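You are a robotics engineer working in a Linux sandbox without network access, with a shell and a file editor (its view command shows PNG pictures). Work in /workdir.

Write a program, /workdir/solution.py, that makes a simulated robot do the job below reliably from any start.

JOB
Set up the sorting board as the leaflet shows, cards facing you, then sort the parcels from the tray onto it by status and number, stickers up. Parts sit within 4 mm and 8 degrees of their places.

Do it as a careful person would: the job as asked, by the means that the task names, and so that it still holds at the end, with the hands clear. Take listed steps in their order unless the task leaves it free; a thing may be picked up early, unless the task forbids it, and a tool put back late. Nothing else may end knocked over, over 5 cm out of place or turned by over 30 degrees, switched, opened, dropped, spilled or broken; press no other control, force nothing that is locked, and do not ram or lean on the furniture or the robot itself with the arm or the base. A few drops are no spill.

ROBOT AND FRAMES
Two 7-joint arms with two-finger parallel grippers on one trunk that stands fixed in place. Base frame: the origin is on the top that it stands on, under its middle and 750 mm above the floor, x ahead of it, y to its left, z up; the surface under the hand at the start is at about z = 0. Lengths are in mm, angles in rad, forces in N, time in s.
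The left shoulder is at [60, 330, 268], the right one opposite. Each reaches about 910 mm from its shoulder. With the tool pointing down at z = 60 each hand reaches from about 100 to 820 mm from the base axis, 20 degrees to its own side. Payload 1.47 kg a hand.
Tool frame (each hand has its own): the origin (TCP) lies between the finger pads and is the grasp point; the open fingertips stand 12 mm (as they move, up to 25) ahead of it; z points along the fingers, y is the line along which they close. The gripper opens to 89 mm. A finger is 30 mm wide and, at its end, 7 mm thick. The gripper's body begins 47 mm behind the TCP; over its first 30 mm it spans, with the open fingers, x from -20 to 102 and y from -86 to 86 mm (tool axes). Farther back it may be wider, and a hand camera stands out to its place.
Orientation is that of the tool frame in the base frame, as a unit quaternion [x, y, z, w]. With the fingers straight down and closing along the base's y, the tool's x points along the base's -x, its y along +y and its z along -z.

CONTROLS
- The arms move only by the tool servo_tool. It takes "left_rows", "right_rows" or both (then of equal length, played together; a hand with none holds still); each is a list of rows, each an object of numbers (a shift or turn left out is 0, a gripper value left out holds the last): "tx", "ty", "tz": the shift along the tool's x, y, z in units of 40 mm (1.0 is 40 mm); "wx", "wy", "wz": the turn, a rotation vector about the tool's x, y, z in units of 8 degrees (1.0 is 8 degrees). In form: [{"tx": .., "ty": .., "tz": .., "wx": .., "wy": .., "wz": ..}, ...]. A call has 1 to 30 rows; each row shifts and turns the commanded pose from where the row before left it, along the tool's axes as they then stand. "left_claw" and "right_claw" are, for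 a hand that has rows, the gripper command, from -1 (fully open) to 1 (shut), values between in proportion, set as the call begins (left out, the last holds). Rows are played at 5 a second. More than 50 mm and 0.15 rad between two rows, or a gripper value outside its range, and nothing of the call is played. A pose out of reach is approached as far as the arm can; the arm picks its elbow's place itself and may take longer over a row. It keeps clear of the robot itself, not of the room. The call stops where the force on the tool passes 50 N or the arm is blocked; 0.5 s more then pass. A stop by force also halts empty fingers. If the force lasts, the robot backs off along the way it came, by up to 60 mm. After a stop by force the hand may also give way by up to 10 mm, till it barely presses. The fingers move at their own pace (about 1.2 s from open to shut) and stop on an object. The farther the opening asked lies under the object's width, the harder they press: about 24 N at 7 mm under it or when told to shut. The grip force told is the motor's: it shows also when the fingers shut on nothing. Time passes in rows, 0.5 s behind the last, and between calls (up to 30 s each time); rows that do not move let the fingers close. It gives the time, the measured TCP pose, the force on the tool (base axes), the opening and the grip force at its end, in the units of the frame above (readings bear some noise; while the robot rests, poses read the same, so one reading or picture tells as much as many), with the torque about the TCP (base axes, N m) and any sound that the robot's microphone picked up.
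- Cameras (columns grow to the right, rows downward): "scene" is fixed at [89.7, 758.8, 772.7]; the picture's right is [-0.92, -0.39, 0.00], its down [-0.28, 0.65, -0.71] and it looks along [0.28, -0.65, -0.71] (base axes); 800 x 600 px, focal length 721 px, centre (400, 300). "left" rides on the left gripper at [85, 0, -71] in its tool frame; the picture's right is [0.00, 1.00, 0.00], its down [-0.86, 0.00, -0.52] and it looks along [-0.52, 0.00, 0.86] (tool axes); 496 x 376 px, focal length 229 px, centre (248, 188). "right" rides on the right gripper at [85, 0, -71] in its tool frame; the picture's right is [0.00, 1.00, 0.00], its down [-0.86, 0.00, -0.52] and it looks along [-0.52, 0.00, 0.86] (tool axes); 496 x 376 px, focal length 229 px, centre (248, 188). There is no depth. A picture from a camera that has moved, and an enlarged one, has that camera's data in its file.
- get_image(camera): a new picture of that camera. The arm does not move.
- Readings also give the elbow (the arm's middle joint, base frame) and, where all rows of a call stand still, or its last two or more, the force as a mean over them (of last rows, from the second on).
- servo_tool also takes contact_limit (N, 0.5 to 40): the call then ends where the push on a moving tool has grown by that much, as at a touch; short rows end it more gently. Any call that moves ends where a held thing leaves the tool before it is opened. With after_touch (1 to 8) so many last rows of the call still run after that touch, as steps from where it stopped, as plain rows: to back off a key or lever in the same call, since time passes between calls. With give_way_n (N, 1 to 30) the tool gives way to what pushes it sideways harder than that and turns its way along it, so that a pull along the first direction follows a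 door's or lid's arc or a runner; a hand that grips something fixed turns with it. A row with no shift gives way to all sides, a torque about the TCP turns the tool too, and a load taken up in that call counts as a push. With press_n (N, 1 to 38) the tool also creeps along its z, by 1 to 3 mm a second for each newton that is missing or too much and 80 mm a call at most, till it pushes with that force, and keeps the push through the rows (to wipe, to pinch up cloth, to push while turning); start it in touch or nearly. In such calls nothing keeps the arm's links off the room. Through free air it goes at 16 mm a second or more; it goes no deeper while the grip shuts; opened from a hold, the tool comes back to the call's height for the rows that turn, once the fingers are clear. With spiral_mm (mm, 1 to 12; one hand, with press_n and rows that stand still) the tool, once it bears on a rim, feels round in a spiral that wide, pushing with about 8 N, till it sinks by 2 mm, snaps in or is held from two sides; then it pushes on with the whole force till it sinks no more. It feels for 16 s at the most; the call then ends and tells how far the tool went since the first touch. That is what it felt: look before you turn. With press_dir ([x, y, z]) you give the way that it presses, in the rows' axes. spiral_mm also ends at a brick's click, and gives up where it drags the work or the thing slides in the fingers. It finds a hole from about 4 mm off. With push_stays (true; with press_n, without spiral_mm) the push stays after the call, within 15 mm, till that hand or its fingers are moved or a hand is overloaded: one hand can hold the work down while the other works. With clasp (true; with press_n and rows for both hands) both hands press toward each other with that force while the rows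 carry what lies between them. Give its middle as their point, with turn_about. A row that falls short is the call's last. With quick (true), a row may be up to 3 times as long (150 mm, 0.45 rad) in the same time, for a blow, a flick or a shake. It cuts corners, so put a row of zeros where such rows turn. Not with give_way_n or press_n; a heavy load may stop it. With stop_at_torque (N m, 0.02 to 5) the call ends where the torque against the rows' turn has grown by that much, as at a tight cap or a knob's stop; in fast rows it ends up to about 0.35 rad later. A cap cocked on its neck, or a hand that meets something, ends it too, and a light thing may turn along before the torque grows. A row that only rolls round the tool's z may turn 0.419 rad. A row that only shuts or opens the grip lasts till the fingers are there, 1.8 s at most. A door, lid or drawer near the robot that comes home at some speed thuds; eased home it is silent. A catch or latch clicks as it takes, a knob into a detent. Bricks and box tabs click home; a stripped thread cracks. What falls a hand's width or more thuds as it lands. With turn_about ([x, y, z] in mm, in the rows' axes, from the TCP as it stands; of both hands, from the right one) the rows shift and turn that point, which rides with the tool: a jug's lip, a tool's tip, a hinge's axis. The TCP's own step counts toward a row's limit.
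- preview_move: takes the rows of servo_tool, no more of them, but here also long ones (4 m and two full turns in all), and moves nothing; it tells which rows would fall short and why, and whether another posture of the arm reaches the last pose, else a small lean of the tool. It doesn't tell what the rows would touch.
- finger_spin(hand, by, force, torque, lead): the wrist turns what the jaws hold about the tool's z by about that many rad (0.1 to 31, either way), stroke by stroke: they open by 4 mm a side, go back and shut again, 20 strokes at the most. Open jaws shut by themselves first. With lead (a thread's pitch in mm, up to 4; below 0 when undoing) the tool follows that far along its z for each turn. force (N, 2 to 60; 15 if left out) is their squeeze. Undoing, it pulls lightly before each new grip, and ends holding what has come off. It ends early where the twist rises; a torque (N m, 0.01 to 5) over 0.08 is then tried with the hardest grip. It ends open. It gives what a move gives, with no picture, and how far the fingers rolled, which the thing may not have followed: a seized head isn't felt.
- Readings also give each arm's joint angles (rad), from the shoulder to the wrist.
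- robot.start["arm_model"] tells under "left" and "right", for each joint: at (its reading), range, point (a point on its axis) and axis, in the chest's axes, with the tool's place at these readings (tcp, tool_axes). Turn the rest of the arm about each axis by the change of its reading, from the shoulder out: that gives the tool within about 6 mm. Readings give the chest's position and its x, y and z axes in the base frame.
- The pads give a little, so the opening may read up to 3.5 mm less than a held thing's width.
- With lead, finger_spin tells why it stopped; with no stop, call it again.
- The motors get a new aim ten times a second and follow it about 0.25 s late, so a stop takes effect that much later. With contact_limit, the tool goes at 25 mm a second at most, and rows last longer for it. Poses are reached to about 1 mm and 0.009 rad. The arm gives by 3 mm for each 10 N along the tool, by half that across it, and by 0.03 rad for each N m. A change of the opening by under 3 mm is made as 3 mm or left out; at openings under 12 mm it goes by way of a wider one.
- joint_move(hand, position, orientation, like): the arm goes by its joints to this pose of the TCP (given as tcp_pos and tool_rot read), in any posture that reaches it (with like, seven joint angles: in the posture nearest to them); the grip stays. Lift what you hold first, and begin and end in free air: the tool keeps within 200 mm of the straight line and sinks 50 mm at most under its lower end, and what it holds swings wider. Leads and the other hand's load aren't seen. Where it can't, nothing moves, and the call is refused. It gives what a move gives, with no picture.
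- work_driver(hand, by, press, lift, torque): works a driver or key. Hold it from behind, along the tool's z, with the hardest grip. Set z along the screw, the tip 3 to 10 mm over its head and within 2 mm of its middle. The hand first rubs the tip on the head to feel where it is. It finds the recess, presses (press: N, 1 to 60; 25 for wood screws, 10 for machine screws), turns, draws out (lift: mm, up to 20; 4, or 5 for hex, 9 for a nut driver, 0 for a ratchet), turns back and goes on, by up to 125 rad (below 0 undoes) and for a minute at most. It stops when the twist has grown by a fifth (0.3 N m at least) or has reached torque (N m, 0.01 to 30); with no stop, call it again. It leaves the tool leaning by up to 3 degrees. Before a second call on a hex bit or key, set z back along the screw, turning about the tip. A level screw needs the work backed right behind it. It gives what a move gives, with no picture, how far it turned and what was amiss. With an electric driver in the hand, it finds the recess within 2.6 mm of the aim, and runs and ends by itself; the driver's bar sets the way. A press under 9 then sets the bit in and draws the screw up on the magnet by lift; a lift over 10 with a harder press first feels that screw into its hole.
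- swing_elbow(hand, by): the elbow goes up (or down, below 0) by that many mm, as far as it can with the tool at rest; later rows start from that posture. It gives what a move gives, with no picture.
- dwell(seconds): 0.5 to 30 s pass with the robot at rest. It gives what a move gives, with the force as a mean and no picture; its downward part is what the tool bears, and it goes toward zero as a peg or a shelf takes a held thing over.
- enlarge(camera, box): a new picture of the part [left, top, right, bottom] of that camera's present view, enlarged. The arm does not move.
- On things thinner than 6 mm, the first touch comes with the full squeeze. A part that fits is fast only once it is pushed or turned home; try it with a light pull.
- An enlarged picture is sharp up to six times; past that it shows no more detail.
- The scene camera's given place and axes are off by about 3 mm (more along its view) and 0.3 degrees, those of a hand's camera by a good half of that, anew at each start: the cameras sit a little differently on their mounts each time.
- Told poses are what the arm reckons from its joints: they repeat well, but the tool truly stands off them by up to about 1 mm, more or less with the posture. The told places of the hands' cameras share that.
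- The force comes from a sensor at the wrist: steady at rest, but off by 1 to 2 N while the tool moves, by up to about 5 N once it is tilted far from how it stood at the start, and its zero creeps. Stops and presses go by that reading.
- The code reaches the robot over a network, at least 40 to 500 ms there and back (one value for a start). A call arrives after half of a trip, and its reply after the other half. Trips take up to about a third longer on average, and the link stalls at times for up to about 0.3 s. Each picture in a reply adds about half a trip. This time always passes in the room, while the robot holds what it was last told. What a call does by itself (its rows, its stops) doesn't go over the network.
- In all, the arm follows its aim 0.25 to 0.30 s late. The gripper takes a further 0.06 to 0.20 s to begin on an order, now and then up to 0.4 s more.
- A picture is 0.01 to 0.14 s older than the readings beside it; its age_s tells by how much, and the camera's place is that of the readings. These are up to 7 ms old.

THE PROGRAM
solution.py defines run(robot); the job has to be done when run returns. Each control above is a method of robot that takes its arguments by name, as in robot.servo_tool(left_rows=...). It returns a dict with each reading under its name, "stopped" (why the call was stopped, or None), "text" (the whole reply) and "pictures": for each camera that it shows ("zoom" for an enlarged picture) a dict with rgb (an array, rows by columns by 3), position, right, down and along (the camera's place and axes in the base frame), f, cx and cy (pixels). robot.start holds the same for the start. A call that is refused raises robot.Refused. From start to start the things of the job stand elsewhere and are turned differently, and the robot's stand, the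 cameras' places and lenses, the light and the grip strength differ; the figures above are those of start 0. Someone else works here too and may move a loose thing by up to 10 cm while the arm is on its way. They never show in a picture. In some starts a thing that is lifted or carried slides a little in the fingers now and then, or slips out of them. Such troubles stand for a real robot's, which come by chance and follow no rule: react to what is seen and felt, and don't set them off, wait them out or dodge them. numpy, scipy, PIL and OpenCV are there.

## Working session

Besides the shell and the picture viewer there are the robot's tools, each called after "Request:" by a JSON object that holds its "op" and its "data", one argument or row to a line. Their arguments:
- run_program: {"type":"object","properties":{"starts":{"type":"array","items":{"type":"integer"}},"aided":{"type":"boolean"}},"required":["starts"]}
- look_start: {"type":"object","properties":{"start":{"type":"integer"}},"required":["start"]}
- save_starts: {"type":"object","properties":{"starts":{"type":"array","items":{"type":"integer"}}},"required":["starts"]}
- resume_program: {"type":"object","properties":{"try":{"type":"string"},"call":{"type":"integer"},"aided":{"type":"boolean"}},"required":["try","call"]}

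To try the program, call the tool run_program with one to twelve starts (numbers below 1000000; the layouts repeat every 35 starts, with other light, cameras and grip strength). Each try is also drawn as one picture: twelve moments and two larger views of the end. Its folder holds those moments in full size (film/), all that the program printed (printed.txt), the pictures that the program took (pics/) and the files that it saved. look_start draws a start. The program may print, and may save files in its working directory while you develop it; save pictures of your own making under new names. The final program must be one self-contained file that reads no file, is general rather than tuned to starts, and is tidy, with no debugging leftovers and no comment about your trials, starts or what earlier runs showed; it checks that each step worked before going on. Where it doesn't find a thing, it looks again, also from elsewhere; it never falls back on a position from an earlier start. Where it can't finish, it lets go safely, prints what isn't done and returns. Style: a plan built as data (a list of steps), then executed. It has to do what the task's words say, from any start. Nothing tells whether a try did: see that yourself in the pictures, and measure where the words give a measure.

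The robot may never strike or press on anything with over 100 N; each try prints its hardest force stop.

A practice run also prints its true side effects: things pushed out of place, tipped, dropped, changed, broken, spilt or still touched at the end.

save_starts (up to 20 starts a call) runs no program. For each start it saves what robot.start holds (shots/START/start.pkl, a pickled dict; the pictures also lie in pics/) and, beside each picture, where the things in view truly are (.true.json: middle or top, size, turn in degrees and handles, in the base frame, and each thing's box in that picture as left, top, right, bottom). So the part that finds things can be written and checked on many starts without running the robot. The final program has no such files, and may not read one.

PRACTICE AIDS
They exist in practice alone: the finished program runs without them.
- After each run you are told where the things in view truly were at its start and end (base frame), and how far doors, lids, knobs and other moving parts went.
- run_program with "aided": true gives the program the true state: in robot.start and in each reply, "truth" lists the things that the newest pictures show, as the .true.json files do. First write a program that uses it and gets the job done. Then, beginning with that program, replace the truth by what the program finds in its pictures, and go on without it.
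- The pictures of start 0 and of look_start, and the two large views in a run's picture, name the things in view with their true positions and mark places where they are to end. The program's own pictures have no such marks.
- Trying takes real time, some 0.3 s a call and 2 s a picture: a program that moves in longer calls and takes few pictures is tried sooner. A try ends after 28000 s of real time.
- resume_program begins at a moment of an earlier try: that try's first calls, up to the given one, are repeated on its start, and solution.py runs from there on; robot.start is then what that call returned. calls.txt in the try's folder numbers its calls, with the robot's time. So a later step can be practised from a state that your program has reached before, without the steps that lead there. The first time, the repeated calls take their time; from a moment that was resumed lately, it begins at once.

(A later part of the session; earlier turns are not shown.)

View /workdir/dev/m0.png

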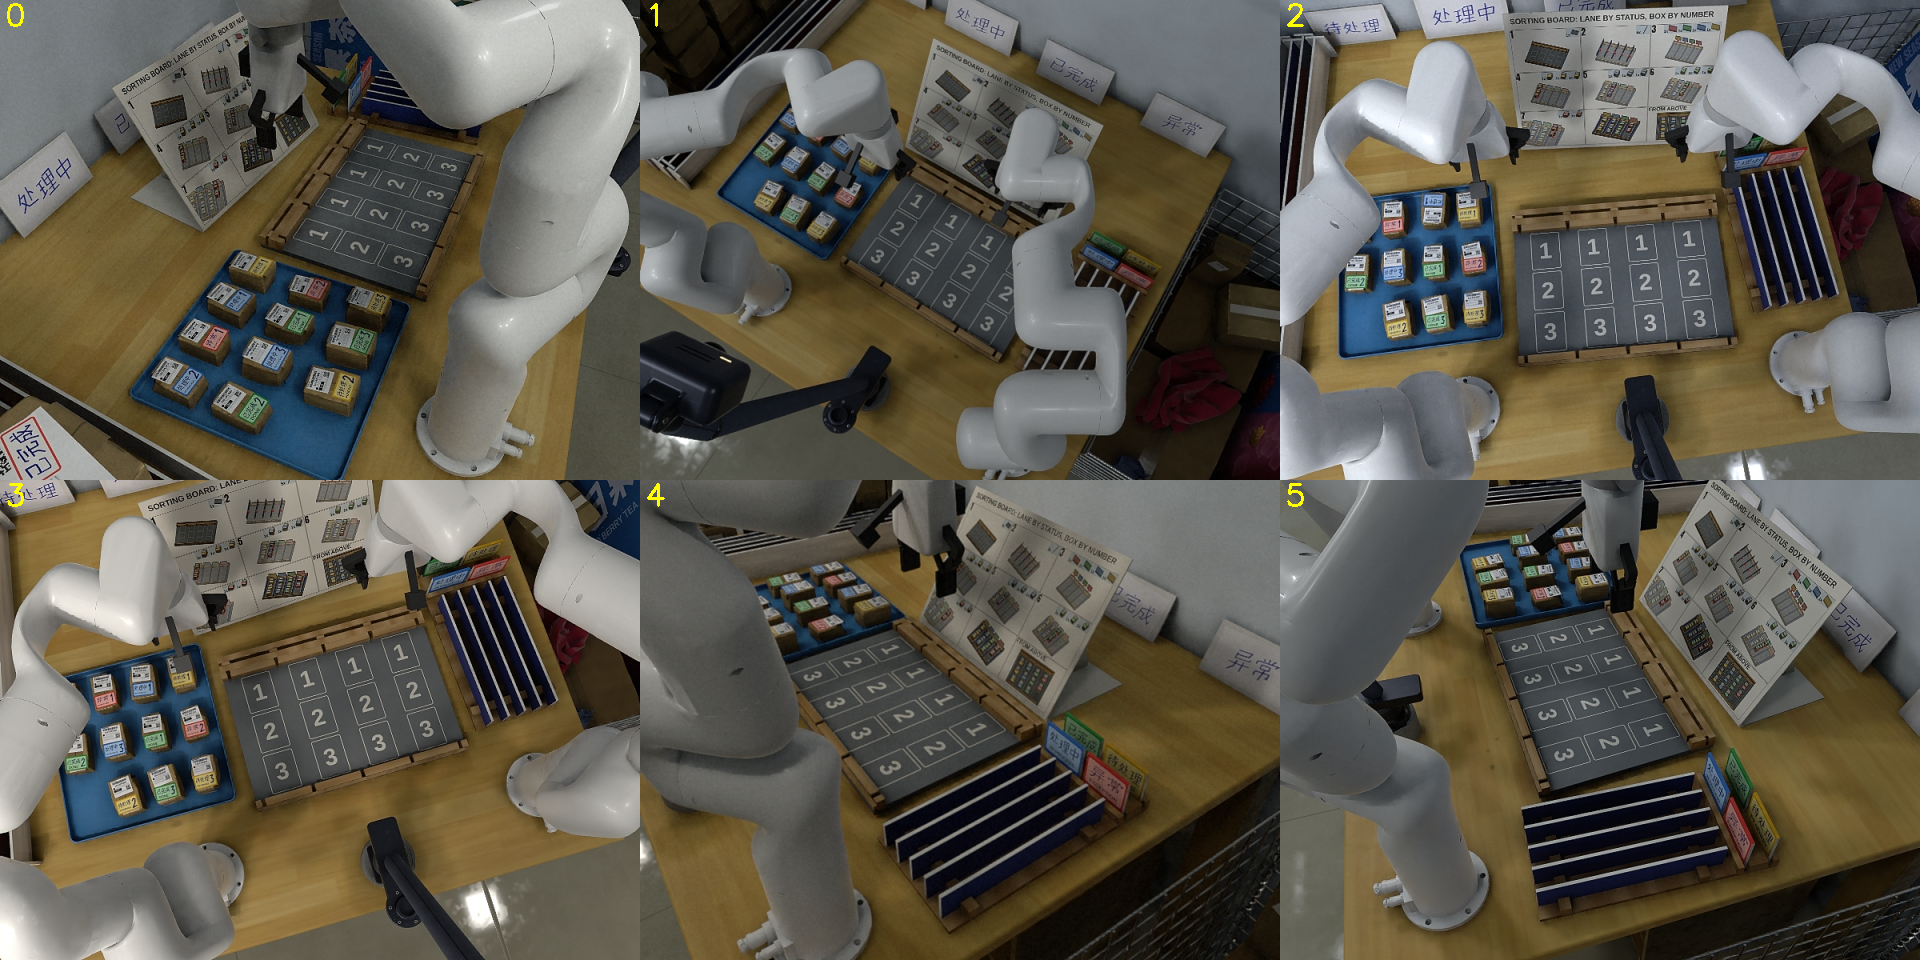

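View /workdir/dev/m6.png

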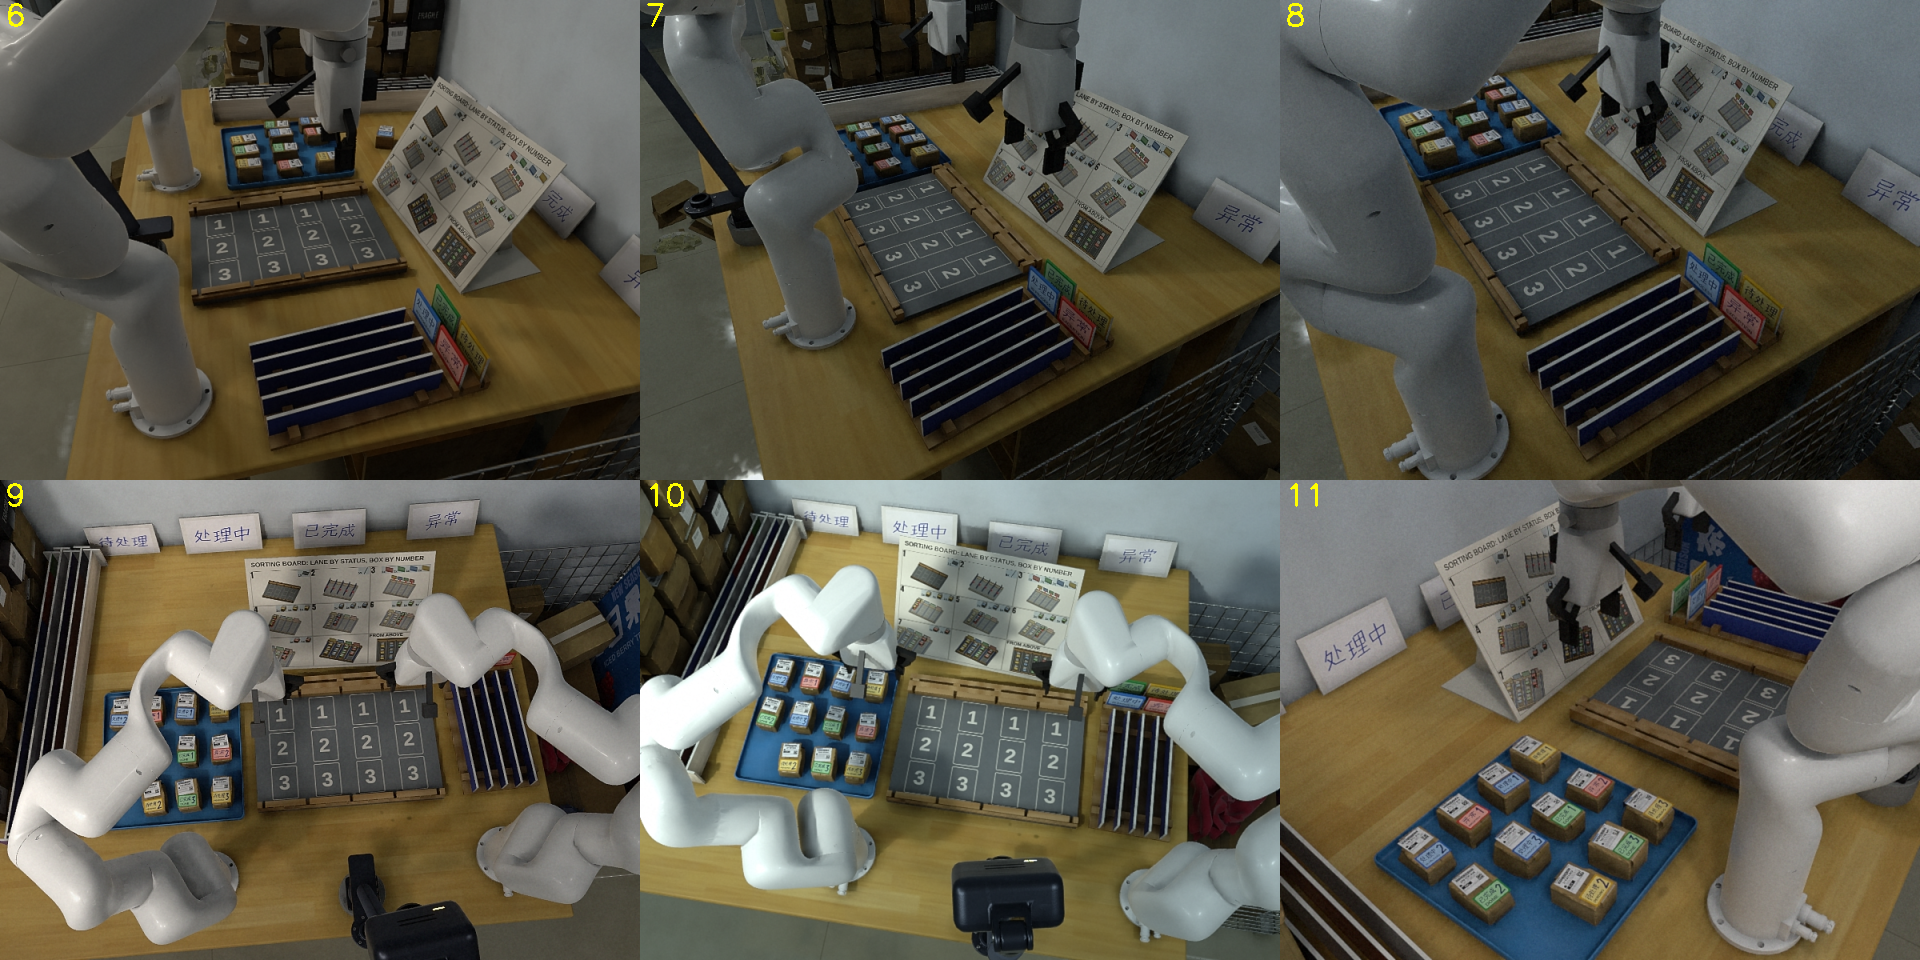

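View /workdir/dev/m12.png

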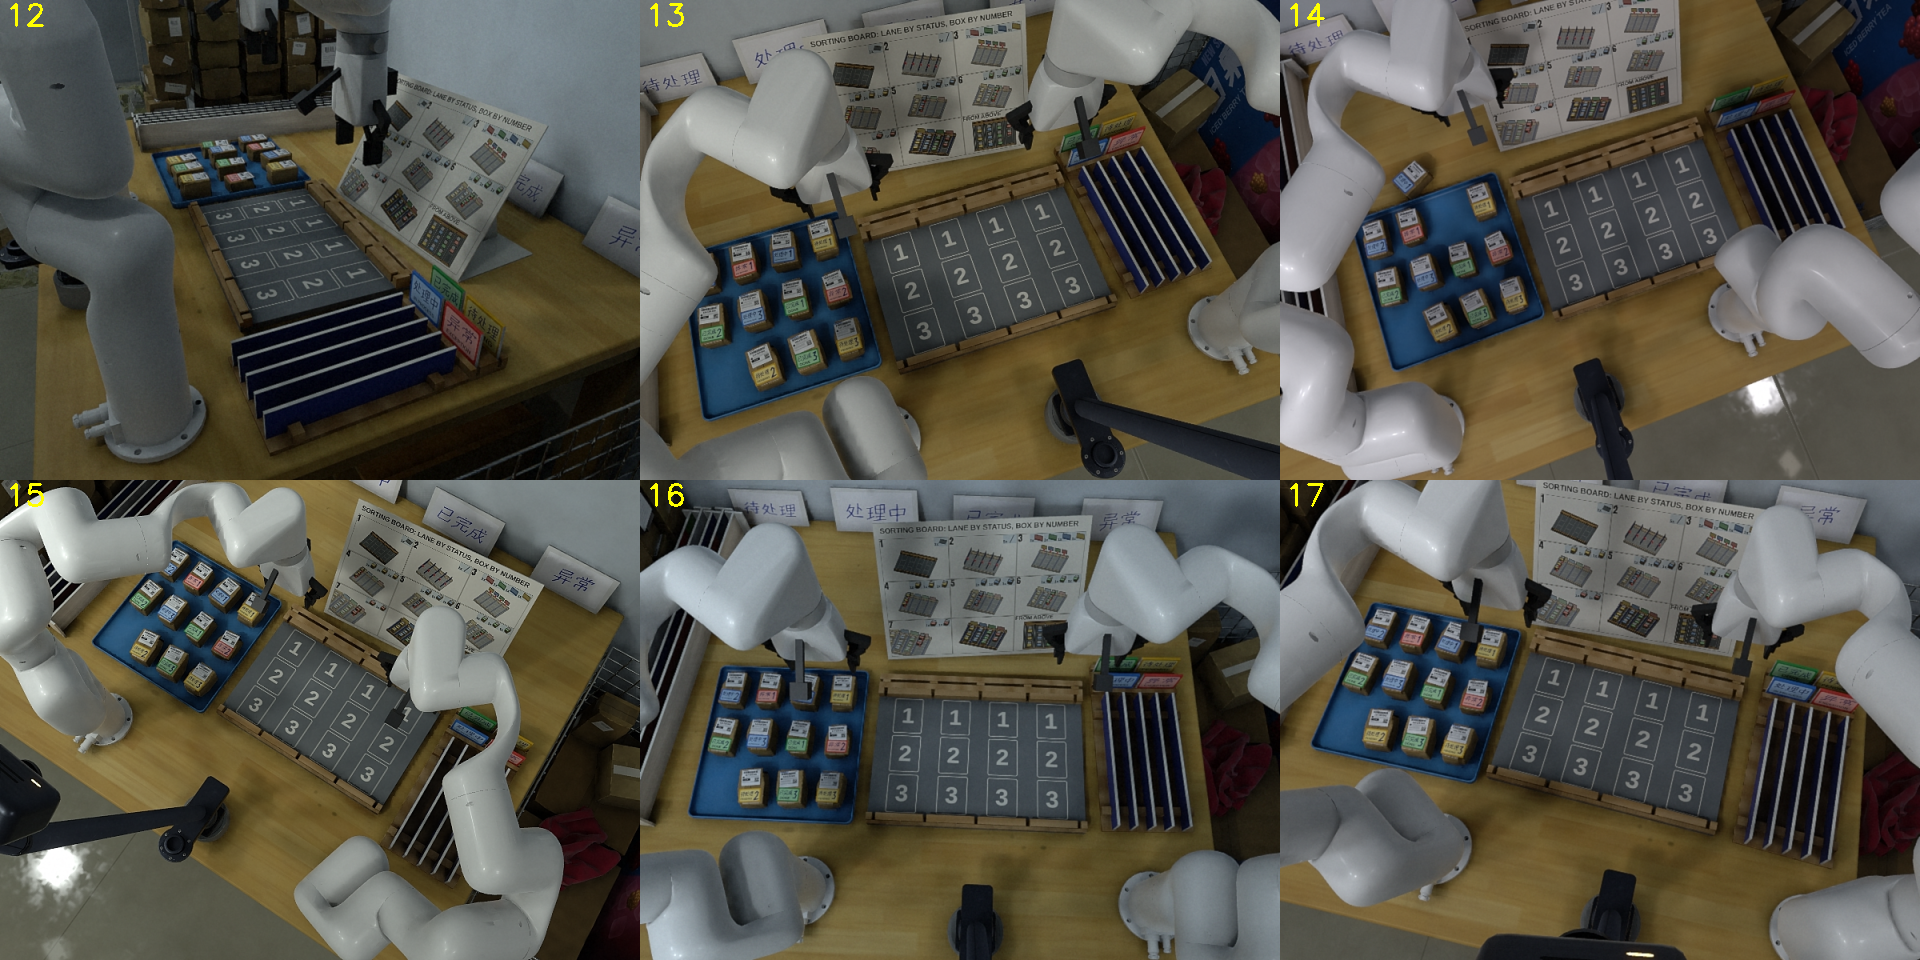

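Request:
{"op": "save_starts", "data": {
  "starts": [20,21,22,23,24,25,26,27,28,29,30,31,32,33,34,35,36,41,46,49]
}}

```text
shots/20: start.pkl, pics/000_scene.true.json, pics/000_right.true.json, pics/000_left.true.json
shots/21: start.pkl, pics/000_scene.true.json, pics/000_right.true.json, pics/000_left.true.json
shots/22: start.pkl, pics/000_scene.true.json, pics/000_right.true.json, pics/000_left.true.json
shots/23: start.pkl, pics/000_scene.true.json, pics/000_right.true.json, pics/000_left.true.json
shots/24: start.pkl, pics/000_scene.true.json, pics/000_right.true.json, pics/000_left.true.json
shots/25: start.pkl, pics/000_scene.true.json, pics/000_right.true.json, pics/000_left.true.json
shots/26: start.pkl, pics/000_scene.true.json, pics/000_right.true.json, pics/000_left.true.json
shots/27: start.pkl, pics/000_scene.true.json, pics/000_right.true.json, pics/000_left.true.json
shots/28: start.pkl, pics/000_scene.true.json, pics/000_right.true.json, pics/000_left.true.json
shots/29: start.pkl, pics/000_scene.true.json, pics/000_right.true.json, pics/000_left.true.json
shots/30: start.pkl, pics/000_scene.true.json, pics/000_right.true.json, pics/000_left.true.json
shots/31: start.pkl, pics/000_scene.true.json, pics/000_right.true.json, pics/000_left.true.json
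shots/32: start.pkl, pics/000_scene.true.json, pics/000_right.true.json, pics/000_left.true.json
shots/33: start.pkl, pics/000_scene.true.json, pics/000_right.true.json, pics/000_left.true.json
shots/34: start.pkl, pics/000_scene.true.json, pics/000_right.true.json, pics/000_left.true.json
shots/35: start.pkl, pics/000_scene.true.json, pics/000_right.true.json, pics/000_left.true.json
shots/36: start.pkl, pics/000_scene.true.json, pics/000_right.true.json, pics/000_left.true.json
shots/41: start.pkl, pics/000_scene.true.json, pics/000_right.true.json, pics/000_left.true.json
shots/46: start.pkl, pics/000_scene.true.json, pics/000_right.true.json, pics/000_left.true.json
shots/49: start.pkl, pics/000_scene.true.json, pics/000_right.true.json, pics/000_left.true.json
```

```bash
cd /workdir; cat > dev/list.py <<'E'
import pickle,sys,numpy as np,cv2,json,os
def load(i): return pickle.load(open(f'shots/{i}/start.pkl','rb'))
for i in sorted(int(x) for x in os.listdir('shots')):
    s=load(i); T=json.load(open(f'shots/{i}/pics/000_scene.true.json'))['things']
    f=lambda t:(*[int(x) for x in t['centre']],int(t['yaw']),t['tilt'])
    g=lambda n:[f(t) for t in T if t['name']==n]
    P=g('small parcel')
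    print(i,'cam',s['pictures']['scene']['position'].astype(int),'B',g('sorting board'),'D',g('short divider')[0],len(g('short divider')),len(g('lane card')),'P0',P[0],[p for p in P if (p[0],p[3]) not in [(461,-91),(249,-86),(249,-91),(461,-94),(461,-93),(355,-88),(355,-91)]], set(t['name'] for t in T)-{'sorting board','short divider','lane card','small parcel'})
E
python3 dev/list.py
```

```text
0 cam [ 89 758 772] B [(324, -96, 16, -91, 0)] D (330, -378, 31, -88, 0) 5 4 P0 (461, 193, 25, -91, 0) [] set()
1 cam [ -67 -269 1474] B [(356, -2, 16, -91, 0)] D (350, -270, 31, -90, 0) 5 4 P0 (461, 293, 25, -91, 0) [] set()
2 cam [  26   76 1153] B [(276, -1, 16, -93, 0)] D (313, -275, 31, -88, 0) 5 4 P0 (461, 293, 25, -91, 0) [(468, 365, 25, 85, 0)] set()
3 cam [  39  125 1166] B [(317, 1, 16, -89, 0)] D (337, -264, 31, -88, 0) 5 4 P0 (461, 293, 25, -91, 0) [] set()
4 cam [ -24 -765  673] B [(360, 11, 16, -90, 0)] D (325, -265, 31, -89, 0) 5 4 P0 (461, 293, 25, -91, 0) [] set()
5 cam [ 170 -744  775] B [(370, 7, 16, -86, 0)] D (329, -267, 31, -93, 0) 5 4 P0 (461, 293, 25, -91, 0) [] set()
6 cam [ 195 -786  677] B [(310, 28, 16, 1, 0)] D (329, -276, 31, -85, 0) 5 4 P0 (461, 293, 25, -91, 0) [(656, 406, 21, -22, 0)] set()
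7 cam [  16 -960  669] B [(336, -187, 16, -90, 0)] D (264, -475, 31, -87, 0) 5 4 P0 (461, 93, 25, -91, 0) [] set()
8 cam [  26 -750  713] B [(348, 8, 16, -88, 0)] D (321, -278, 31, -87, 0) 5 4 P0 (461, 293, 25, -91, 0) [] set()
9 cam [-122  104 1500] B [(360, 0, 16, -90, 0)] D (346, -277, 31, -88, 0) 5 4 P0 (461, 293, 25, -91, 0) [] set()
10 cam [-232   31 1449] B [(349, 52, 16, -90, 0)] D (337, -218, 31, -92, 0) 5 4 P0 (461, 343, 25, -91, 0) [] set()
11 cam [-58 846 714] B [(285, -5, 16, 2, 0)] D (320, -268, 31, -85, 0) 5 4 P0 (461, 293, 25, -91, 0) [] set()
12 cam [  64 -843  551] B [(371, 2, 16, -91, 0)] D (315, -279, 31, -89, 0) 5 4 P0 (461, 293, 25, -91, 0) [(476, 374, 25, -80, 0)] set()
13 cam [ -84  248 1093] B [(321, 57, 16, -90, 0)] D (308, -207, 31, -87, 0) 5 4 P0 (461, 343, 25, -91, 0) [] set()
14 cam [  65  -28 1159] B [(326, -186, 16, -91, 0)] D (282, -456, 31, -91, 0) 5 4 P0 (461, 93, 25, -91, 0) [(564, 221, 21, -151, 0)] set()
15 cam [ -55 -330 1450] B [(369, -94, 16, -90, 0)] D (299, -364, 31, -89, 0) 5 4 P0 (461, 193, 25, -91, 0) [] set()
16 cam [ -43   23 1133] B [(350, 5, 16, -90, 0)] D (338, -260, 31, -88, 0) 5 4 P0 (461, 293, 25, -91, 0) [] set()
17 cam [-103    1 1119] B [(358, 59, 16, -92, 0)] D (326, -214, 31, -93, 0) 5 4 P0 (461, 343, 25, -91, 0) [] set()
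18 cam [ -32  -97 1121] B [(374, -98, 16, -92, 0)] D (287, -373, 31, -88, 0) 5 4 P0 (461, 193, 25, -91, 0) [] set()
19 cam [  46  -59 1145] B [(319, -91, 16, -93, 0)] D (278, -376, 31, -87, 0) 5 4 P0 (461, 193, 25, -91, 0) [] set()
20 cam [  78 -162 1178] B [(366, -190, 16, -90, 0)] D (270, -467, 31, -87, 0) 5 4 P0 (461, 93, 25, -91, 0) [] set()
21 cam [-275 1231  410] B [(355, -50, 16, -92, 0)] D (313, -319, 31, -89, 0) 5 4 P0 (461, 243, 25, -91, 0) [] set()
22 cam [ -78 1007  594] B [(332, 5, 16, -92, 0)] D (320, -267, 31, -86, 0) 5 4 P0 (461, 293, 25, -91, 0) [] set()
23 cam [  4 944 592] B [(374, 1, 16, -92, 0)] D (316, -274, 31, -90, 0) 5 4 P0 (461, 293, 25, -91, 0) [] set()
24 cam [  99 -506 1122] B [(335, -194, 16, -92, 0)] D (271, -475, 31, -85, 0) 5 4 P0 (461, 93, 25, -91, 0) [] set()
25 cam [-180 -943 1550] B [(327, 7, 16, -90, 0)] D (350, -257, 31, -93, 0) 5 4 P0 (461, 293, 25, -91, 0) [(559, 417, 21, -167, 0)] set()
26 cam [ 225 -836  685] B [(291, -43, 16, -93, 0)] D (313, -304, 31, -91, 0) 5 4 P0 (461, 243, 25, -91, 0) [] set()
27 cam [  24  201 1229] B [(324, 55, 16, -91, 0)] D (292, -209, 31, -89, 0) 5 4 P0 (411, 343, 25, -91, 0) [(411, 343, 25, -91, 0), (199, 499, 22, -86, 0), (199, 343, 28, -91, 0), (411, 421, 25, -94, 0), (411, 577, 21, -93, 0), (305, 499, 27, -88, 0)] set()
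28 cam [ 109 -831  584] B [(376, 4, 16, -89, 0)] D (337, -261, 31, -90, 0) 5 4 P0 (461, 293, 25, -91, 0) [(564, 374, 21, 81, 0)] set()
29 cam [ -73   60 1153] B [(298, 4, 16, -87, 0)] D (297, -268, 31, -91, 0) 5 4 P0 (411, 293, 25, -91, 0) [(411, 293, 25, -91, 0), (199, 449, 22, -86, 0), (199, 293, 28, -91, 0), (411, 371, 25, -94, 0), (411, 527, 21, -93, 0), (305, 449, 27, -88, 0)] set()
30 cam [  77  -37 1158] B [(364, -94, 16, -88, 0)] D (298, -366, 31, -87, 0) 5 4 P0 (461, 193, 25, -91, 0) [] set()
31 cam [-109   16 1112] B [(348, 2, 16, -87, 0)] D (329, -276, 31, -86, 0) 5 4 P0 (461, 293, 25, -91, 0) [] set()
32 cam [ -50 -214 1132] B [(346, -99, 16, -92, 0)] D (345, -364, 31, -92, 0) 5 4 P0 (461, 193, 25, -91, 0) [] set()
33 cam [  86   61 1163] B [(353, 2, 16, -92, 0)] D (329, -278, 31, -86, 0) 5 4 P0 (461, 293, 25, -91, 0) [] set()
34 cam [-331 -898 1533] B [(354, -39, 16, -88, 0)] D (298, -318, 31, -89, 0) 5 4 P0 (461, 243, 25, -91, 0) [] set()
35 cam [167 745 812] B [(324, -96, 16, -91, 0)] D (330, -378, 31, -88, 0) 5 4 P0 (461, 193, 25, -91, 0) [] set()
36 cam [   8 1034  380] B [(356, -2, 16, -91, 0)] D (350, -270, 31, -90, 0) 5 4 P0 (461, 293, 25, -91, 0) [] set()
41 cam [  64 -732  709] B [(310, 28, 16, 1, 0)] D (329, -276, 31, -85, 0) 5 4 P0 (461, 293, 25, -91, 0) [(656, 406, 21, -22, 0)] set()
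46 cam [ -72  460 1429] B [(285, -5, 16, 2, 0)] D (320, -268, 31, -85, 0) 5 4 P0 (461, 293, 25, -91, 0) [] set()
49 cam [ 53 679 682] B [(326, -186, 16, -91, 0)] D (282, -456, 31, -91, 0) 5 4 P0 (461, 93, 25, -91, 0) [(564, 221, 21, -151, 0)] set()
```

```bash
cd /workdir; cat > dev/lib0.py <<'E'
import numpy as np, pickle, json
from scipy.spatial.transform import Rotation as Rot
DOWN=np.array([[-1.,0,0],[0,1,0],[0,0,-1]])
def Rz(d): return Rot.from_euler('z',d,degrees=True).as_matrix()
def Ry(d): return Rot.from_euler('y',d,degrees=True).as_matrix()
def Rx(d): return Rot.from_euler('x',d,degrees=True).as_matrix()
class Bot:
    def __init__(s,robot): s.r=robot; s.last=robot.start; s.n=0
    def pose(s,h): return np.array(s.last[h+'_tcp_pos'],float), Rot.from_quat(s.last[h+'_tool_rot']).as_matrix()
    def rows(s,h,p1,R1,step=45,turn=0.14):
        p0,R0=s.pose(h); p1=np.array(p1,float)
        if R1 is None: R1=R0
        w=Rot.from_matrix(R0.T@R1).as_rotvec()
        n=max(1,int(np.ceil(max(np.linalg.norm(p1-p0)/step,np.linalg.norm(w)/turn))))
        out=[]
        for i in range(n):
            R=R0@Rot.from_rotvec(w*i/n).as_matrix()
            t=R.T@(p1-p0)/n/40; ww=np.degrees(w/n)/8
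            out.append(dict(zip(['tx','ty','tz','wx','wy','wz'],[float(x) for x in (*t,*ww)])))
        return out
    def go(s,h,p,R=None,step=45,**kw):
        rows=s.rows(h,p,R,step)
        for i in range(0,len(rows),30):
            s.last=s.r.servo_tool(**{h+'_rows':rows[i:i+30]},**kw)
        q,Q=s.pose(h)
        print(h,'go',np.round(p,1),'err',np.round(q-p,2),'rot',None if R is None else np.round(np.degrees(Rot.from_matrix(R.T@Q).as_rotvec()),2),'F',s.last[h+'_force'],'w',s.last[h+'_gripper_width'],'t',s.last['t'],s.last['stopped'],s.last[h+'_joint angles'])
        return s.last
    def claw(s,h,v):
        s.last=s.r.servo_tool(**{h+'_rows':[{}],h+'_claw':v}); print(h,'claw',v,s.last[h+'_gripper_width'],s.last[h+'_finger_force'],s.last[h+'_force'],s.last['t'])
    def pic(s,cam,name=None,box=None):
        r=s.r.get_image(camera=cam) if box is None else s.r.enlarge(camera=cam,box=box)
        if name: pickle.dump(dict(r,state={k:v for k,v in s.last.items() if k!='pictures'}),open(name+'.pkl','wb'))
        return r
E
cat dev/lib0.py > solution.py; cat >> solution.py <<'E'
def run(robot):
    b=Bot(robot)
    print(robot.start.keys())
    print(robot.start.get('truth'))
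    r=b.go('left',[300,560,330],DOWN); print(r['text']); print(r.keys(), r['pictures'].keys())
    b.go('right',[300,-560,330],DOWN)
    r=b.pic('scene','s0'); print(r['text'], r.keys())
    r=b.pic('scene','s1',[280,30,580,230]); print(r['text'], r.keys()); print({k:v for k,v in r['pictures']['zoom'].items() if k!='rgb'}, r['pictures']['zoom']['rgb'].shape)
    b.go('right',[400,0,330],Ry(-30)@DOWN)
    b.pic('right','r0')
    for i,bx in enumerate([[100,50,250,190],[250,50,400,190],[100,170,250,310],[250,170,400,310]]):
        r=b.pic('right',f'r0_{i}',bx)
        print({k:v for k,v in r['pictures']['zoom'].items() if k!='rgb'}, r['pictures']['zoom']['rgb'].shape)
    print(r.get('truth'))
    for v in [-0.5,0,0.5,0.8,1,-1]: b.claw('right',v)
E
```

```text
(no output)
```

Request:
{"op": "run_program", "data": {
  "starts": [16],
  "aided": true
}}

```text
start 16: the program ran to its end; ended at 20 s after 16 calls; force stops 0; side effects: none; picture: runs/004_start16/film.png
truly, at the start (base frame, mm): sorting board middle [350.0, 5.0, 16.0], turned -90.0 degrees; short divider middle [338.0, -260.0, 31.0], turned -88.0 degrees; short divider middle [339.0, -294.0, 31.0], turned -88.0 degrees; short divider middle [340.0, -328.0, 31.0], turned -88.0 degrees; short divider middle [341.0, -362.0, 31.0], turned -88.0 degrees; short divider middle [342.0, -396.0, 31.0], turned -88.0 degrees; lane card middle [546.0, -366.0, 43.0], turned -88.0 degrees; lane card middle [506.0, -280.0, 43.0], turned -88.0 degrees; lane card middle [544.0, -278.0, 43.0], turned -88.0 degrees; lane card middle [508.0, -368.0, 43.0], turned -88.0 degrees; small parcel middle [461.0, 293.0, 25.0], turned -91.0 degrees; small parcel middle [249.0, 449.0, 22.0], turned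 -86.0 degrees; small parcel middle [249.0, 293.0, 28.0], turned -91.0 degrees; small parcel middle [461.0, 371.0, 25.0], turned -94.0 degrees; small parcel middle [461.0, 527.0, 21.0], turned -93.0 degrees; small parcel middle [355.0, 449.0, 27.0], turned -88.0 degrees
truly, at the end (base frame, mm): sorting board middle [350.0, 5.0, 16.0], turned -90.0 degrees; short divider middle [338.0, -260.0, 31.0], turned -88.0 degrees; short divider middle [339.0, -294.0, 31.0], turned -88.0 degrees; short divider middle [340.0, -328.0, 31.0], turned -88.0 degrees; short divider middle [341.0, -362.0, 31.0], turned -88.0 degrees; short divider middle [342.0, -396.0, 31.0], turned -88.0 degrees; lane card middle [546.0, -366.0, 43.0], turned -88.0 degrees; lane card middle [506.0, -280.0, 43.0], turned -88.0 degrees; lane card middle [544.0, -278.0, 43.0], turned -88.0 degrees; lane card middle [508.0, -368.0, 43.0], turned -88.0 degrees; small parcel middle [461.0, 293.0, 25.0], turned -91.0 degrees; small parcel middle [249.0, 449.0, 22.0], turned -86.0 degrees; small parcel middle [249.0, 293.0, 28.0], turned -91.0 degrees; small parcel middle [461.0, 371.0, 25.0], turned -94.0 degrees; small parcel middle [461.0, 527.0, 21.0], turned -93.0 degrees; small parcel middle [355.0, 449.0, 27.0], turned -88.0 degrees
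': 0.053} (376, 496, 3)
[{'name': 'sorting board', 'centre': [350.0, 5.0, 16.0], 'size': [430.0, 320.0, 32.0], 'yaw': -90.0, 'tilt': 0, 'foot_top_z': [0.0, 32.0]}, {'name': 'short divider', 'centre': [338.0, -260.0, 31.0], 'size': [5.0, 278.0, 45.0], 'yaw': -88.0, 'tilt': 0, 'foot_top_z': [8.0, 53.0]}, {'name': 'short divider', 'centre': [339.0, -294.0, 31.0], 'size': [5.0, 278.0, 45.0], 'yaw': -88.0, 'tilt': 0, 'foot_top_z': [8.0, 53.0]}, {'name': 'short divider', 'centre': [340.0, -328.0, 31.0], 'size': [5.0, 278.0, 45.0], 'yaw': -88.0, 'tilt': 0, 'foot_top_z': [8.0, 53.0]}, {'name': 'short divider', 'centre': [341.0, -362.0, 31.0], 'size': [5.0, 278.0, 45.0], 'yaw': -88.0, 'tilt': 0, 'foot_top_z': [8.0, 53.0]}, {'name': 'short divider', 'centre': [342.0, -396.0, 31.0], 'size': [5.0, 278.0, 45.0], 'yaw': -88.0, 'tilt': 0, 'foot_top_z': [8.0, 53.0]}, {'name': 'lane card', 'centre': [546.0, -366.0, 43.0], 'size': [80.0, 5.0, 70.0], 'yaw': -88.0, 'tilt': 0, 'foot_top_z': [8.0, 78.0]}, {'name': 'lane card', 'centre': [506.0, -280.0, 43.0], 'size': [80.0, 5.0, 70.0], 'yaw': -88.0, 'tilt': 0, 'foot_top_z': [8.0, 78.0]}, {'name': 'lane card', 'centre': [544.0, -278.0, 43.0], 'size': [80.0, 5.0, 70.0], 'yaw': -88.0, 'tilt': 0, 'foot_top_z': [8.0, 78.0]}, {'name': 'lane card', 'centre': [508.0, -368.0, 43.0], 'size': [80.0, 5.0, 70.0], 'yaw': -88.0, 'tilt': 0, 'foot_top_z': [8.0, 78.0]}, {'name': 'small parcel', 'centre': [461.0, 293.0, 25.0], 'size': [50.0, 70.0, 43.0], 'yaw': -91.0, 'tilt': 0, 'foot_top_z': [4.0, 47.0]}, {'name': 'small parcel', 'centre': [249.0, 449.0, 22.0], 'size': [53.0, 74.0, 36.0], 'yaw': -86.0, 'tilt': 0, 'foot_top_z': [4.0, 40.0]}, {'name': 'small parcel', 'centre': [249.0, 293.0, 28.0], 'size': [49.0, 67.0, 48.0], 'yaw': -91.0, 'tilt': 0, 'foot_top_z':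 [4.0, 52.0]}, {'name': 'small parcel', 'centre': [461.0, 371.0, 25.0], 'size': [52.0, 71.0, 41.0], 'yaw': -94.0, 'tilt': 0, 'foot_top_z': [4.0, 45.0]}, {'name': 'small parcel', 'centre': [461.0, 527.0, 21.0], 'size': [48.0, 75.0, 34.0], 'yaw': -93.0, 'tilt': 0, 'foot_top_z': [4.0, 38.0]}, {'name': 'small parcel', 'centre': [355.0, 449.0, 27.0], 'size': [51.0, 68.0, 46.0], 'yaw': -88.0, 'tilt': 0, 'foot_top_z': [4.0, 50.0]}]
right claw -0.5 67.0 0.2 [0.1, 0.0, 0.1] 13.0
right claw 0 43.9 0.1 [0.0, 0.0, 0.0] 14.2
right claw 0.5 22.0 0.1 [0.0, -0.1, 0.0] 15.4
right claw 0.8 7.9 0.0 [-0.1, 0.1, 0.1] 16.6
right claw 1 0.0 22.4 [0.0, -0.1, 0.5] 17.8
right claw -1 88.9 0.1 [0.0, 0.0, 0.0] 19.9
```

```bash
cd /workdir; ls -R runs/004_start16; cut -c1-700 runs/004_start16/printed.txt; cat runs/004_start16/calls.txt | cut -c1-200
```

```text
runs/004_start16:
calls.txt
film
film.png
pics
printed.txt
r0.pkl
r0_0.pkl
r0_1.pkl
r0_2.pkl
r0_3.pkl
s0.pkl
s1.pkl
solution.py

runs/004_start16/film:
00_0s.png
01_0s.png
02_6s.png
03_6s.png
04_6s.png
05_6s.png
06_13s.png
07_13s.png
08_20s.png
09_20s.png
10_20s.png
11_20s.png

runs/004_start16/pics:
000_left.json
000_left.png
000_right.json
000_right.png
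000_scene.json
000_scene.png
004_scene.json
004_scene.png
005_zoom.json
005_zoom.png
007_right.json
007_right.png
008_zoom.json
008_zoom.png
009_zoom.json
009_zoom.png
010_zoom.json
010_zoom.png
011_zoom.json
011_zoom.png
dict_keys(['stopped', 'text', 't', 'left_tcp_pos', 'left_tool_rot', 'left_force', 'left_wrist_torque', 'left_gripper_width', 'left_finger_force', 'left_joint angles', 'left_elbow', 'right_tcp_pos', 'right_tool_rot', 'right_force', 'right_wrist_torque', 'right_gripper_width', 'right_finger_force', 'right_joint angles', 'right_elbow', 'chest position', 'chest axes', 'truth', 'pictures', 'arm_model'])
[{'name': 'sorting board', 'centre': [350.0, 5.0, 16.0], 'size': [430.0, 320.0, 32.0], 'yaw': -90.0, 'tilt': 0, 'foot_top_z': [0.0, 32.0]}, {'name': 'short divider', 'centre': [338.0, -260.0, 31.0], 'size': [5.0, 278.0, 45.0], 'yaw': -88.0, 'tilt': 0, 'foot_top_z': [8.0, 53.0]}, {'name': 'short divider', 'centre': [339.0, -294.0, 31.0], 'size': [5.0, 278.0, 45.0], 'yaw': -88.0, 'tilt': 0, 'foot_top_z': [8.0, 53.0]}, {'name': 'short divider', 'centre': [340.0, -328.0, 31.0], 'size': [5.0, 278.0, 45.0], 'yaw': -88.0, 'tilt': 0, 'foot_top_z': [8.0, 53.0]}, {'name': 'short divider', 'centre': [341.0, -362.0, 31.0], 'size': [5.0, 278.0, 45.0], 'yaw': -88.0, 'tilt': 0, 'foot_top_z': [8.0, 53.0]}, 
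left go [300 560 330] err [ 0.4 -0.9  0.2] rot [0. 0. 0.] F [0.0, 0.0, 0.0] w 88.9 t 2.8 None [0.941, -1.283, -0.803, 2.112, -0.866, 2.009, -2.951]
t: 2.8
left_tcp_pos: [300.4, 559.1, 330.2]
left_tool_rot: [0.0, 1.0, 0.0, 0.0]
left_force: [0.0, 0.0, 0.0]
left_wrist_torque: [0.0, 0.0, 0.0]
left_gripper_width: 88.9
left_finger_force: 0.0
left_joint angles: [0.941, -1.283, -0.803, 2.112, -0.866, 2.009, -2.951]
left_elbow: [-68.9, 571.0, 386.1]
right_tcp_pos: [431.3, -169.1, 287.8]
right_tool_rot: [0.003, 1.0, 0.001, 0.002]
right_force: [0.0, -0.1, 0.2]
right_wrist_torque: [0.01, 0.0, 0.0]
right_gripper_width: 88.9
right_finger_force: 0.1
right_joint angles: [1.492, -0.45, -0.909, 2.117, -0.363, 1.326, -2.41]
right_elbow: [94.0, -431.9, 546.0]
left joints allow a turn about the tool's z of: [0.524, -6.283]
chest position: [0.1, 0.1, 268.0]
chest axes: [[1.0, 0.0, 0.0], [0.0, 1.0, 0.0], [0.0, 0.0, 1.0]]
dict_keys(['stopped', 'text', 't', 'left_tcp_pos', 'left_tool_rot', 'left_force', 'left_wrist_torque', 'left_gripper_width', 'left_finger_force', 'left_joint angles', 'left_elbow', 'right_tcp_pos', 'right_tool_rot', 'right_force', 'right_wrist_torque', 'right_gripper_width', 'right_finger_force', 'right_joint angles', 'right_elbow', "left joints allow a turn about the tool's z of", 'chest position', 'chest axes', 'truth', 'pictures']) dict_keys([])
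right go [ 300 -560  330] err [1.  0.4 0.2] rot [0.11 0.   0.  ] F [-0.2, 0.1, 0.2] w 88.9 t 6.2 None [0.962, -1.3, -0.798, 2.108, -0.878, 2.028, -2.934]
taken dict_keys(['stopped', 'text', 'taken', 'truth', 'pictures'])
2.67 times; it has an f, cx and cy of its own dict_keys(['stopped', 'text', '2.67 times; it has an f, cx and cy of its own', 'truth', 'pictures'])
{'position': array([ -43.9,   23.2, 1133.4]), 'right': array([ 0.0403, -0.9992,  0.    ]), 'down': array([-0.9231, -0.0373, -0.3827]), 'along': array([ 0.3824,  0.0154, -0.9239]), 'f': 1917.1, 'cx': 320.0, 'cy': 753.3, 'age_s': 0.028} (600, 800, 3)
right go [400   0 330] err [-0.3 -1.8  1.6] rot [-0.27  0.09  0.31] F [-0.1, 0.2, 0.1] w 88.9 t 10.5 None [1.408, -0.3, -0.412, 2.15, -0.644, 1.049, -1.876]
{'position': array([291.1,  -0.8, 349.8]), 'right': array([0.0034, 1.    , 0.0057]), 'down': array([ 0.4842, -0.0065,  0.8749]), 'along': array([ 8.750e-01, -3.000e-04, -4.843e-01]), 'f': 615.8, 'cx': 444.1, 'cy': 370.6, 'age_s': 0.029} (376, 496, 3)
{'position': array([291.1,  -0.8, 349.8]), 'right': array([0.0034, 1.    , 0.0057]), 'down': array([ 0.4842, -0.0066,  0.8749]), 'along': array([ 8.749e-01, -3.000e-04, -4.843e-01]), 'f': 615.8, 'cx': 41.2, 'cy': 370.6, 'age_s': 0.029} (376, 496, 3)
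{'position': array([291.1,  -0.8, 349.9]), 'right': array([0.0034, 1.    , 0.0057]), 'down': array([ 0.4842, -0.0066,  0.8749]), 'along': array([ 8.749e-01, -3.000e-04, -4.843e-01]), 'f': 615.8, 'cx': 444.1, 'cy': 48.3, 'age_s': 0.03} (376, 496, 3)
{'position': array([291.1,  -0.8, 349.9]), 'right': array([0.0034, 1.    , 0.0057]), 'down': array([ 0.4842, -0.0066,  0.8749]), 'along': array([ 8.750e-01, -3.000e-04, -4.843e-01]), 'f': 615.8, 'cx': 41.2, 'cy': 48.3, 'age_s': 0.053} (376, 496, 3)
[{'name': 'sorting board', 'centre': [350.0, 5.0, 16.0], 'size': [430.0, 320.0, 32.0], 'yaw': -90.0, 'tilt': 0, 'foot_top_z': [0.0, 32.0]}, {'name': 'short divider', 'centre': [338.0, -260.0, 31.0], 'size': [5.0, 278.0, 45.0], 'yaw': -88.0, 'tilt': 0, 'foot_top_z': [8.0, 53.0]}, {'name': 'short divider', 'centre': [339.0, -294.0, 31.0], 'size': [5.0, 278.0, 45.0], 'yaw': -88.0, 'tilt': 0, 'foot_top_z': [8.0, 53.0]}, {'name': 'short divider', 'centre': [340.0, -328.0, 31.0], 'size': [5.0, 278.0, 45.0], 'yaw': -88.0, 'tilt': 0, 'foot_top_z': [8.0, 53.0]}, {'name': 'short divider', 'centre': [341.0, -362.0, 31.0], 'size': [5.0, 278.0, 45.0], 'yaw': -88.0, 'tilt': 0, 'foot_top_z': [8.0, 53.0]}, 
right claw -0.5 67.0 0.2 [0.1, 0.0, 0.1] 13.0
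right claw 0 43.9 0.1 [0.0, 0.0, 0.0] 14.2
right claw 0.5 22.0 0.1 [0.0, -0.1, 0.0] 15.4
right claw 0.8 7.9 0.0 [-0.1, 0.1, 0.1] 16.6
right claw 1 0.0 22.4 [0.0, -0.1, 0.5] 17.8
right claw -1 88.9 0.1 [0.0, 0.0, 0.0] 19.9
1 2.8 s servo_tool
2 6.2 s servo_tool
3 6.3 s get_image
4 6.4 s enlarge
5 10.5 s servo_tool
6 10.5 s get_image
7 10.6 s enlarge
8 10.7 s enlarge
9 10.8 s enlarge
10 10.9 s enlarge
11 13.0 s servo_tool
12 14.2 s servo_tool
13 15.4 s servo_tool
14 16.6 s servo_tool
15 17.8 s servo_tool
16 19.9 s servo_tool
```

```bash
cd /workdir; python3 -c "
import cv2,numpy as np
p='runs/004_start16/pics/'
z=[cv2.imread(p+f'{i:03d}_zoom.png') for i in (8,9,10,11)]
m=np.vstack([np.hstack(z[:2]),np.hstack(z[2:])])[::-1,::-1]
cv2.imwrite('dev/a.png',cv2.resize(m,None,fx=1.5,fy=1.5,interpolation=cv2.INTER_CUBIC))
"
```

```text
(no output)
```

View /workdir/runs/004_start16/pics/005_zoom.png

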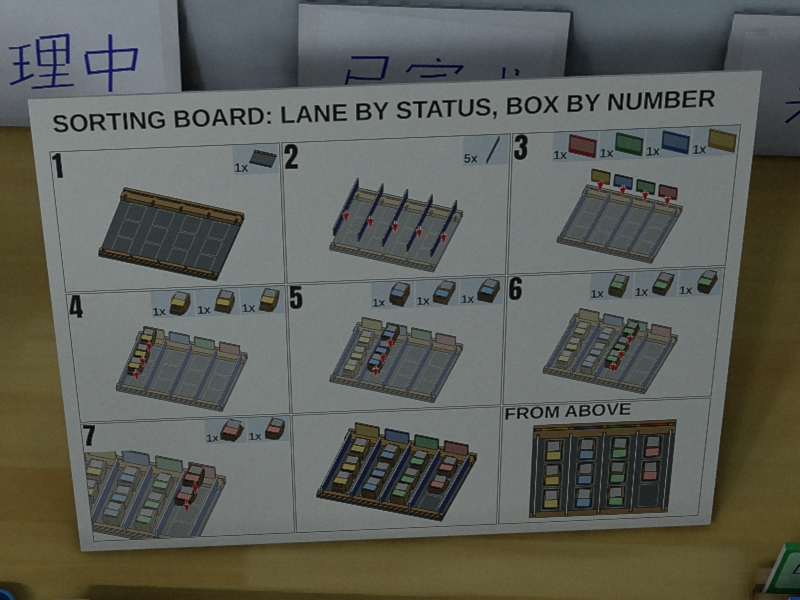

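View /workdir/dev/a.png

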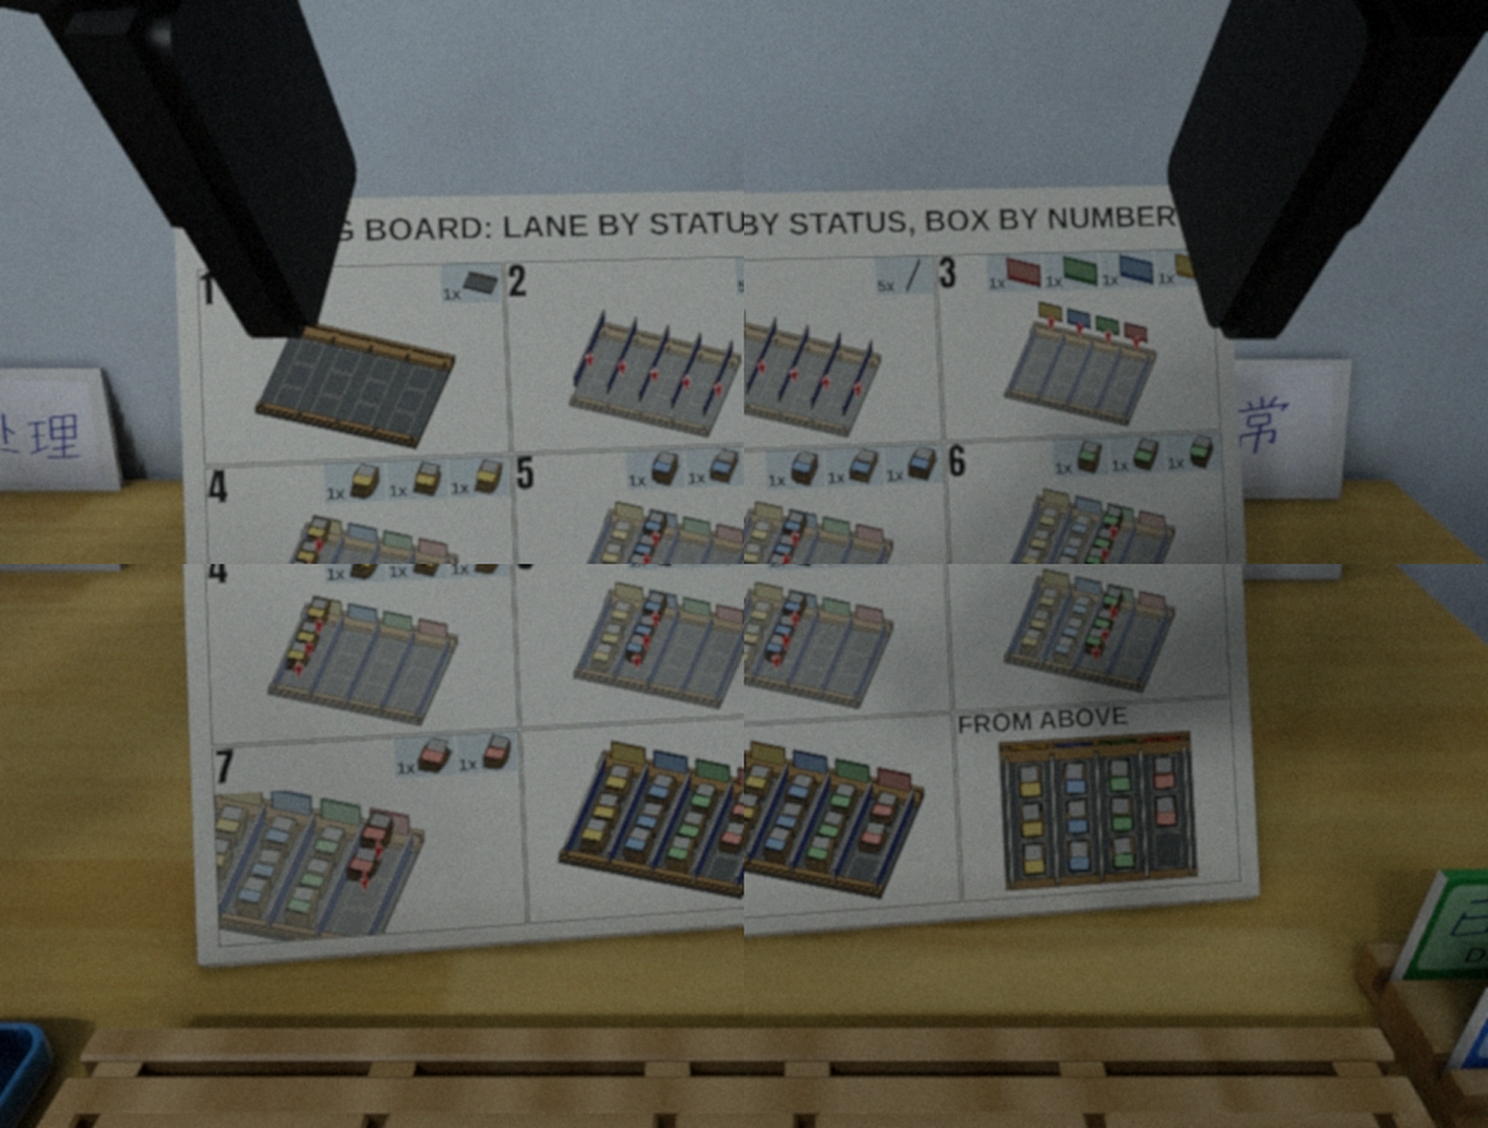

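```bash
cd /workdir; cat dev/lib0.py > solution.py; cat >> solution.py <<'E'
def cam_at(b,h,c,tilt=31,yaw=0):
    R=Rz(yaw)@Ry(tilt)@DOWN
    b.go(h,np.array(c)-R@np.array([85,0,-71.]),R)
def quad(b,h,name):
    b.pic(h,name)
    for i,bx in enumerate([[48,0,248,152],[248,0,448,152],[48,120,248,272],[248,120,448,272]]):
        b.pic(h,f'{name}_{i}',bx)
def run(robot):
    b=Bot(robot)
    cam_at(b,'left',[400,430,300]); quad(b,'left','tray')
    cam_at(b,'right',[400,0,330]); quad(b,'right','board')
    cam_at(b,'right',[490,-95,200]); quad(b,'right','far');b.pic('right','farz',[186,141,310,235])
    cam_at(b,'right',[490,-195,200]); b.pic('right','farz2',[186,141,310,235])
    cam_at(b,'right',[250,-95,200],tilt=20); quad(b,'right','near')
    cam_at(b,'right',[420,-330,330]); quad(b,'right','rack')
    cam_at(b,'right',[525,-330,230]); b.pic('right','cardz',[124,94,372,282])
    b.go('right',[450,-330,120],DOWN); quad(b,'right','cards')
    b.go('right',[450,-95,60],DOWN); quad(b,'right','slot')
E
```

```text
(no output)
```

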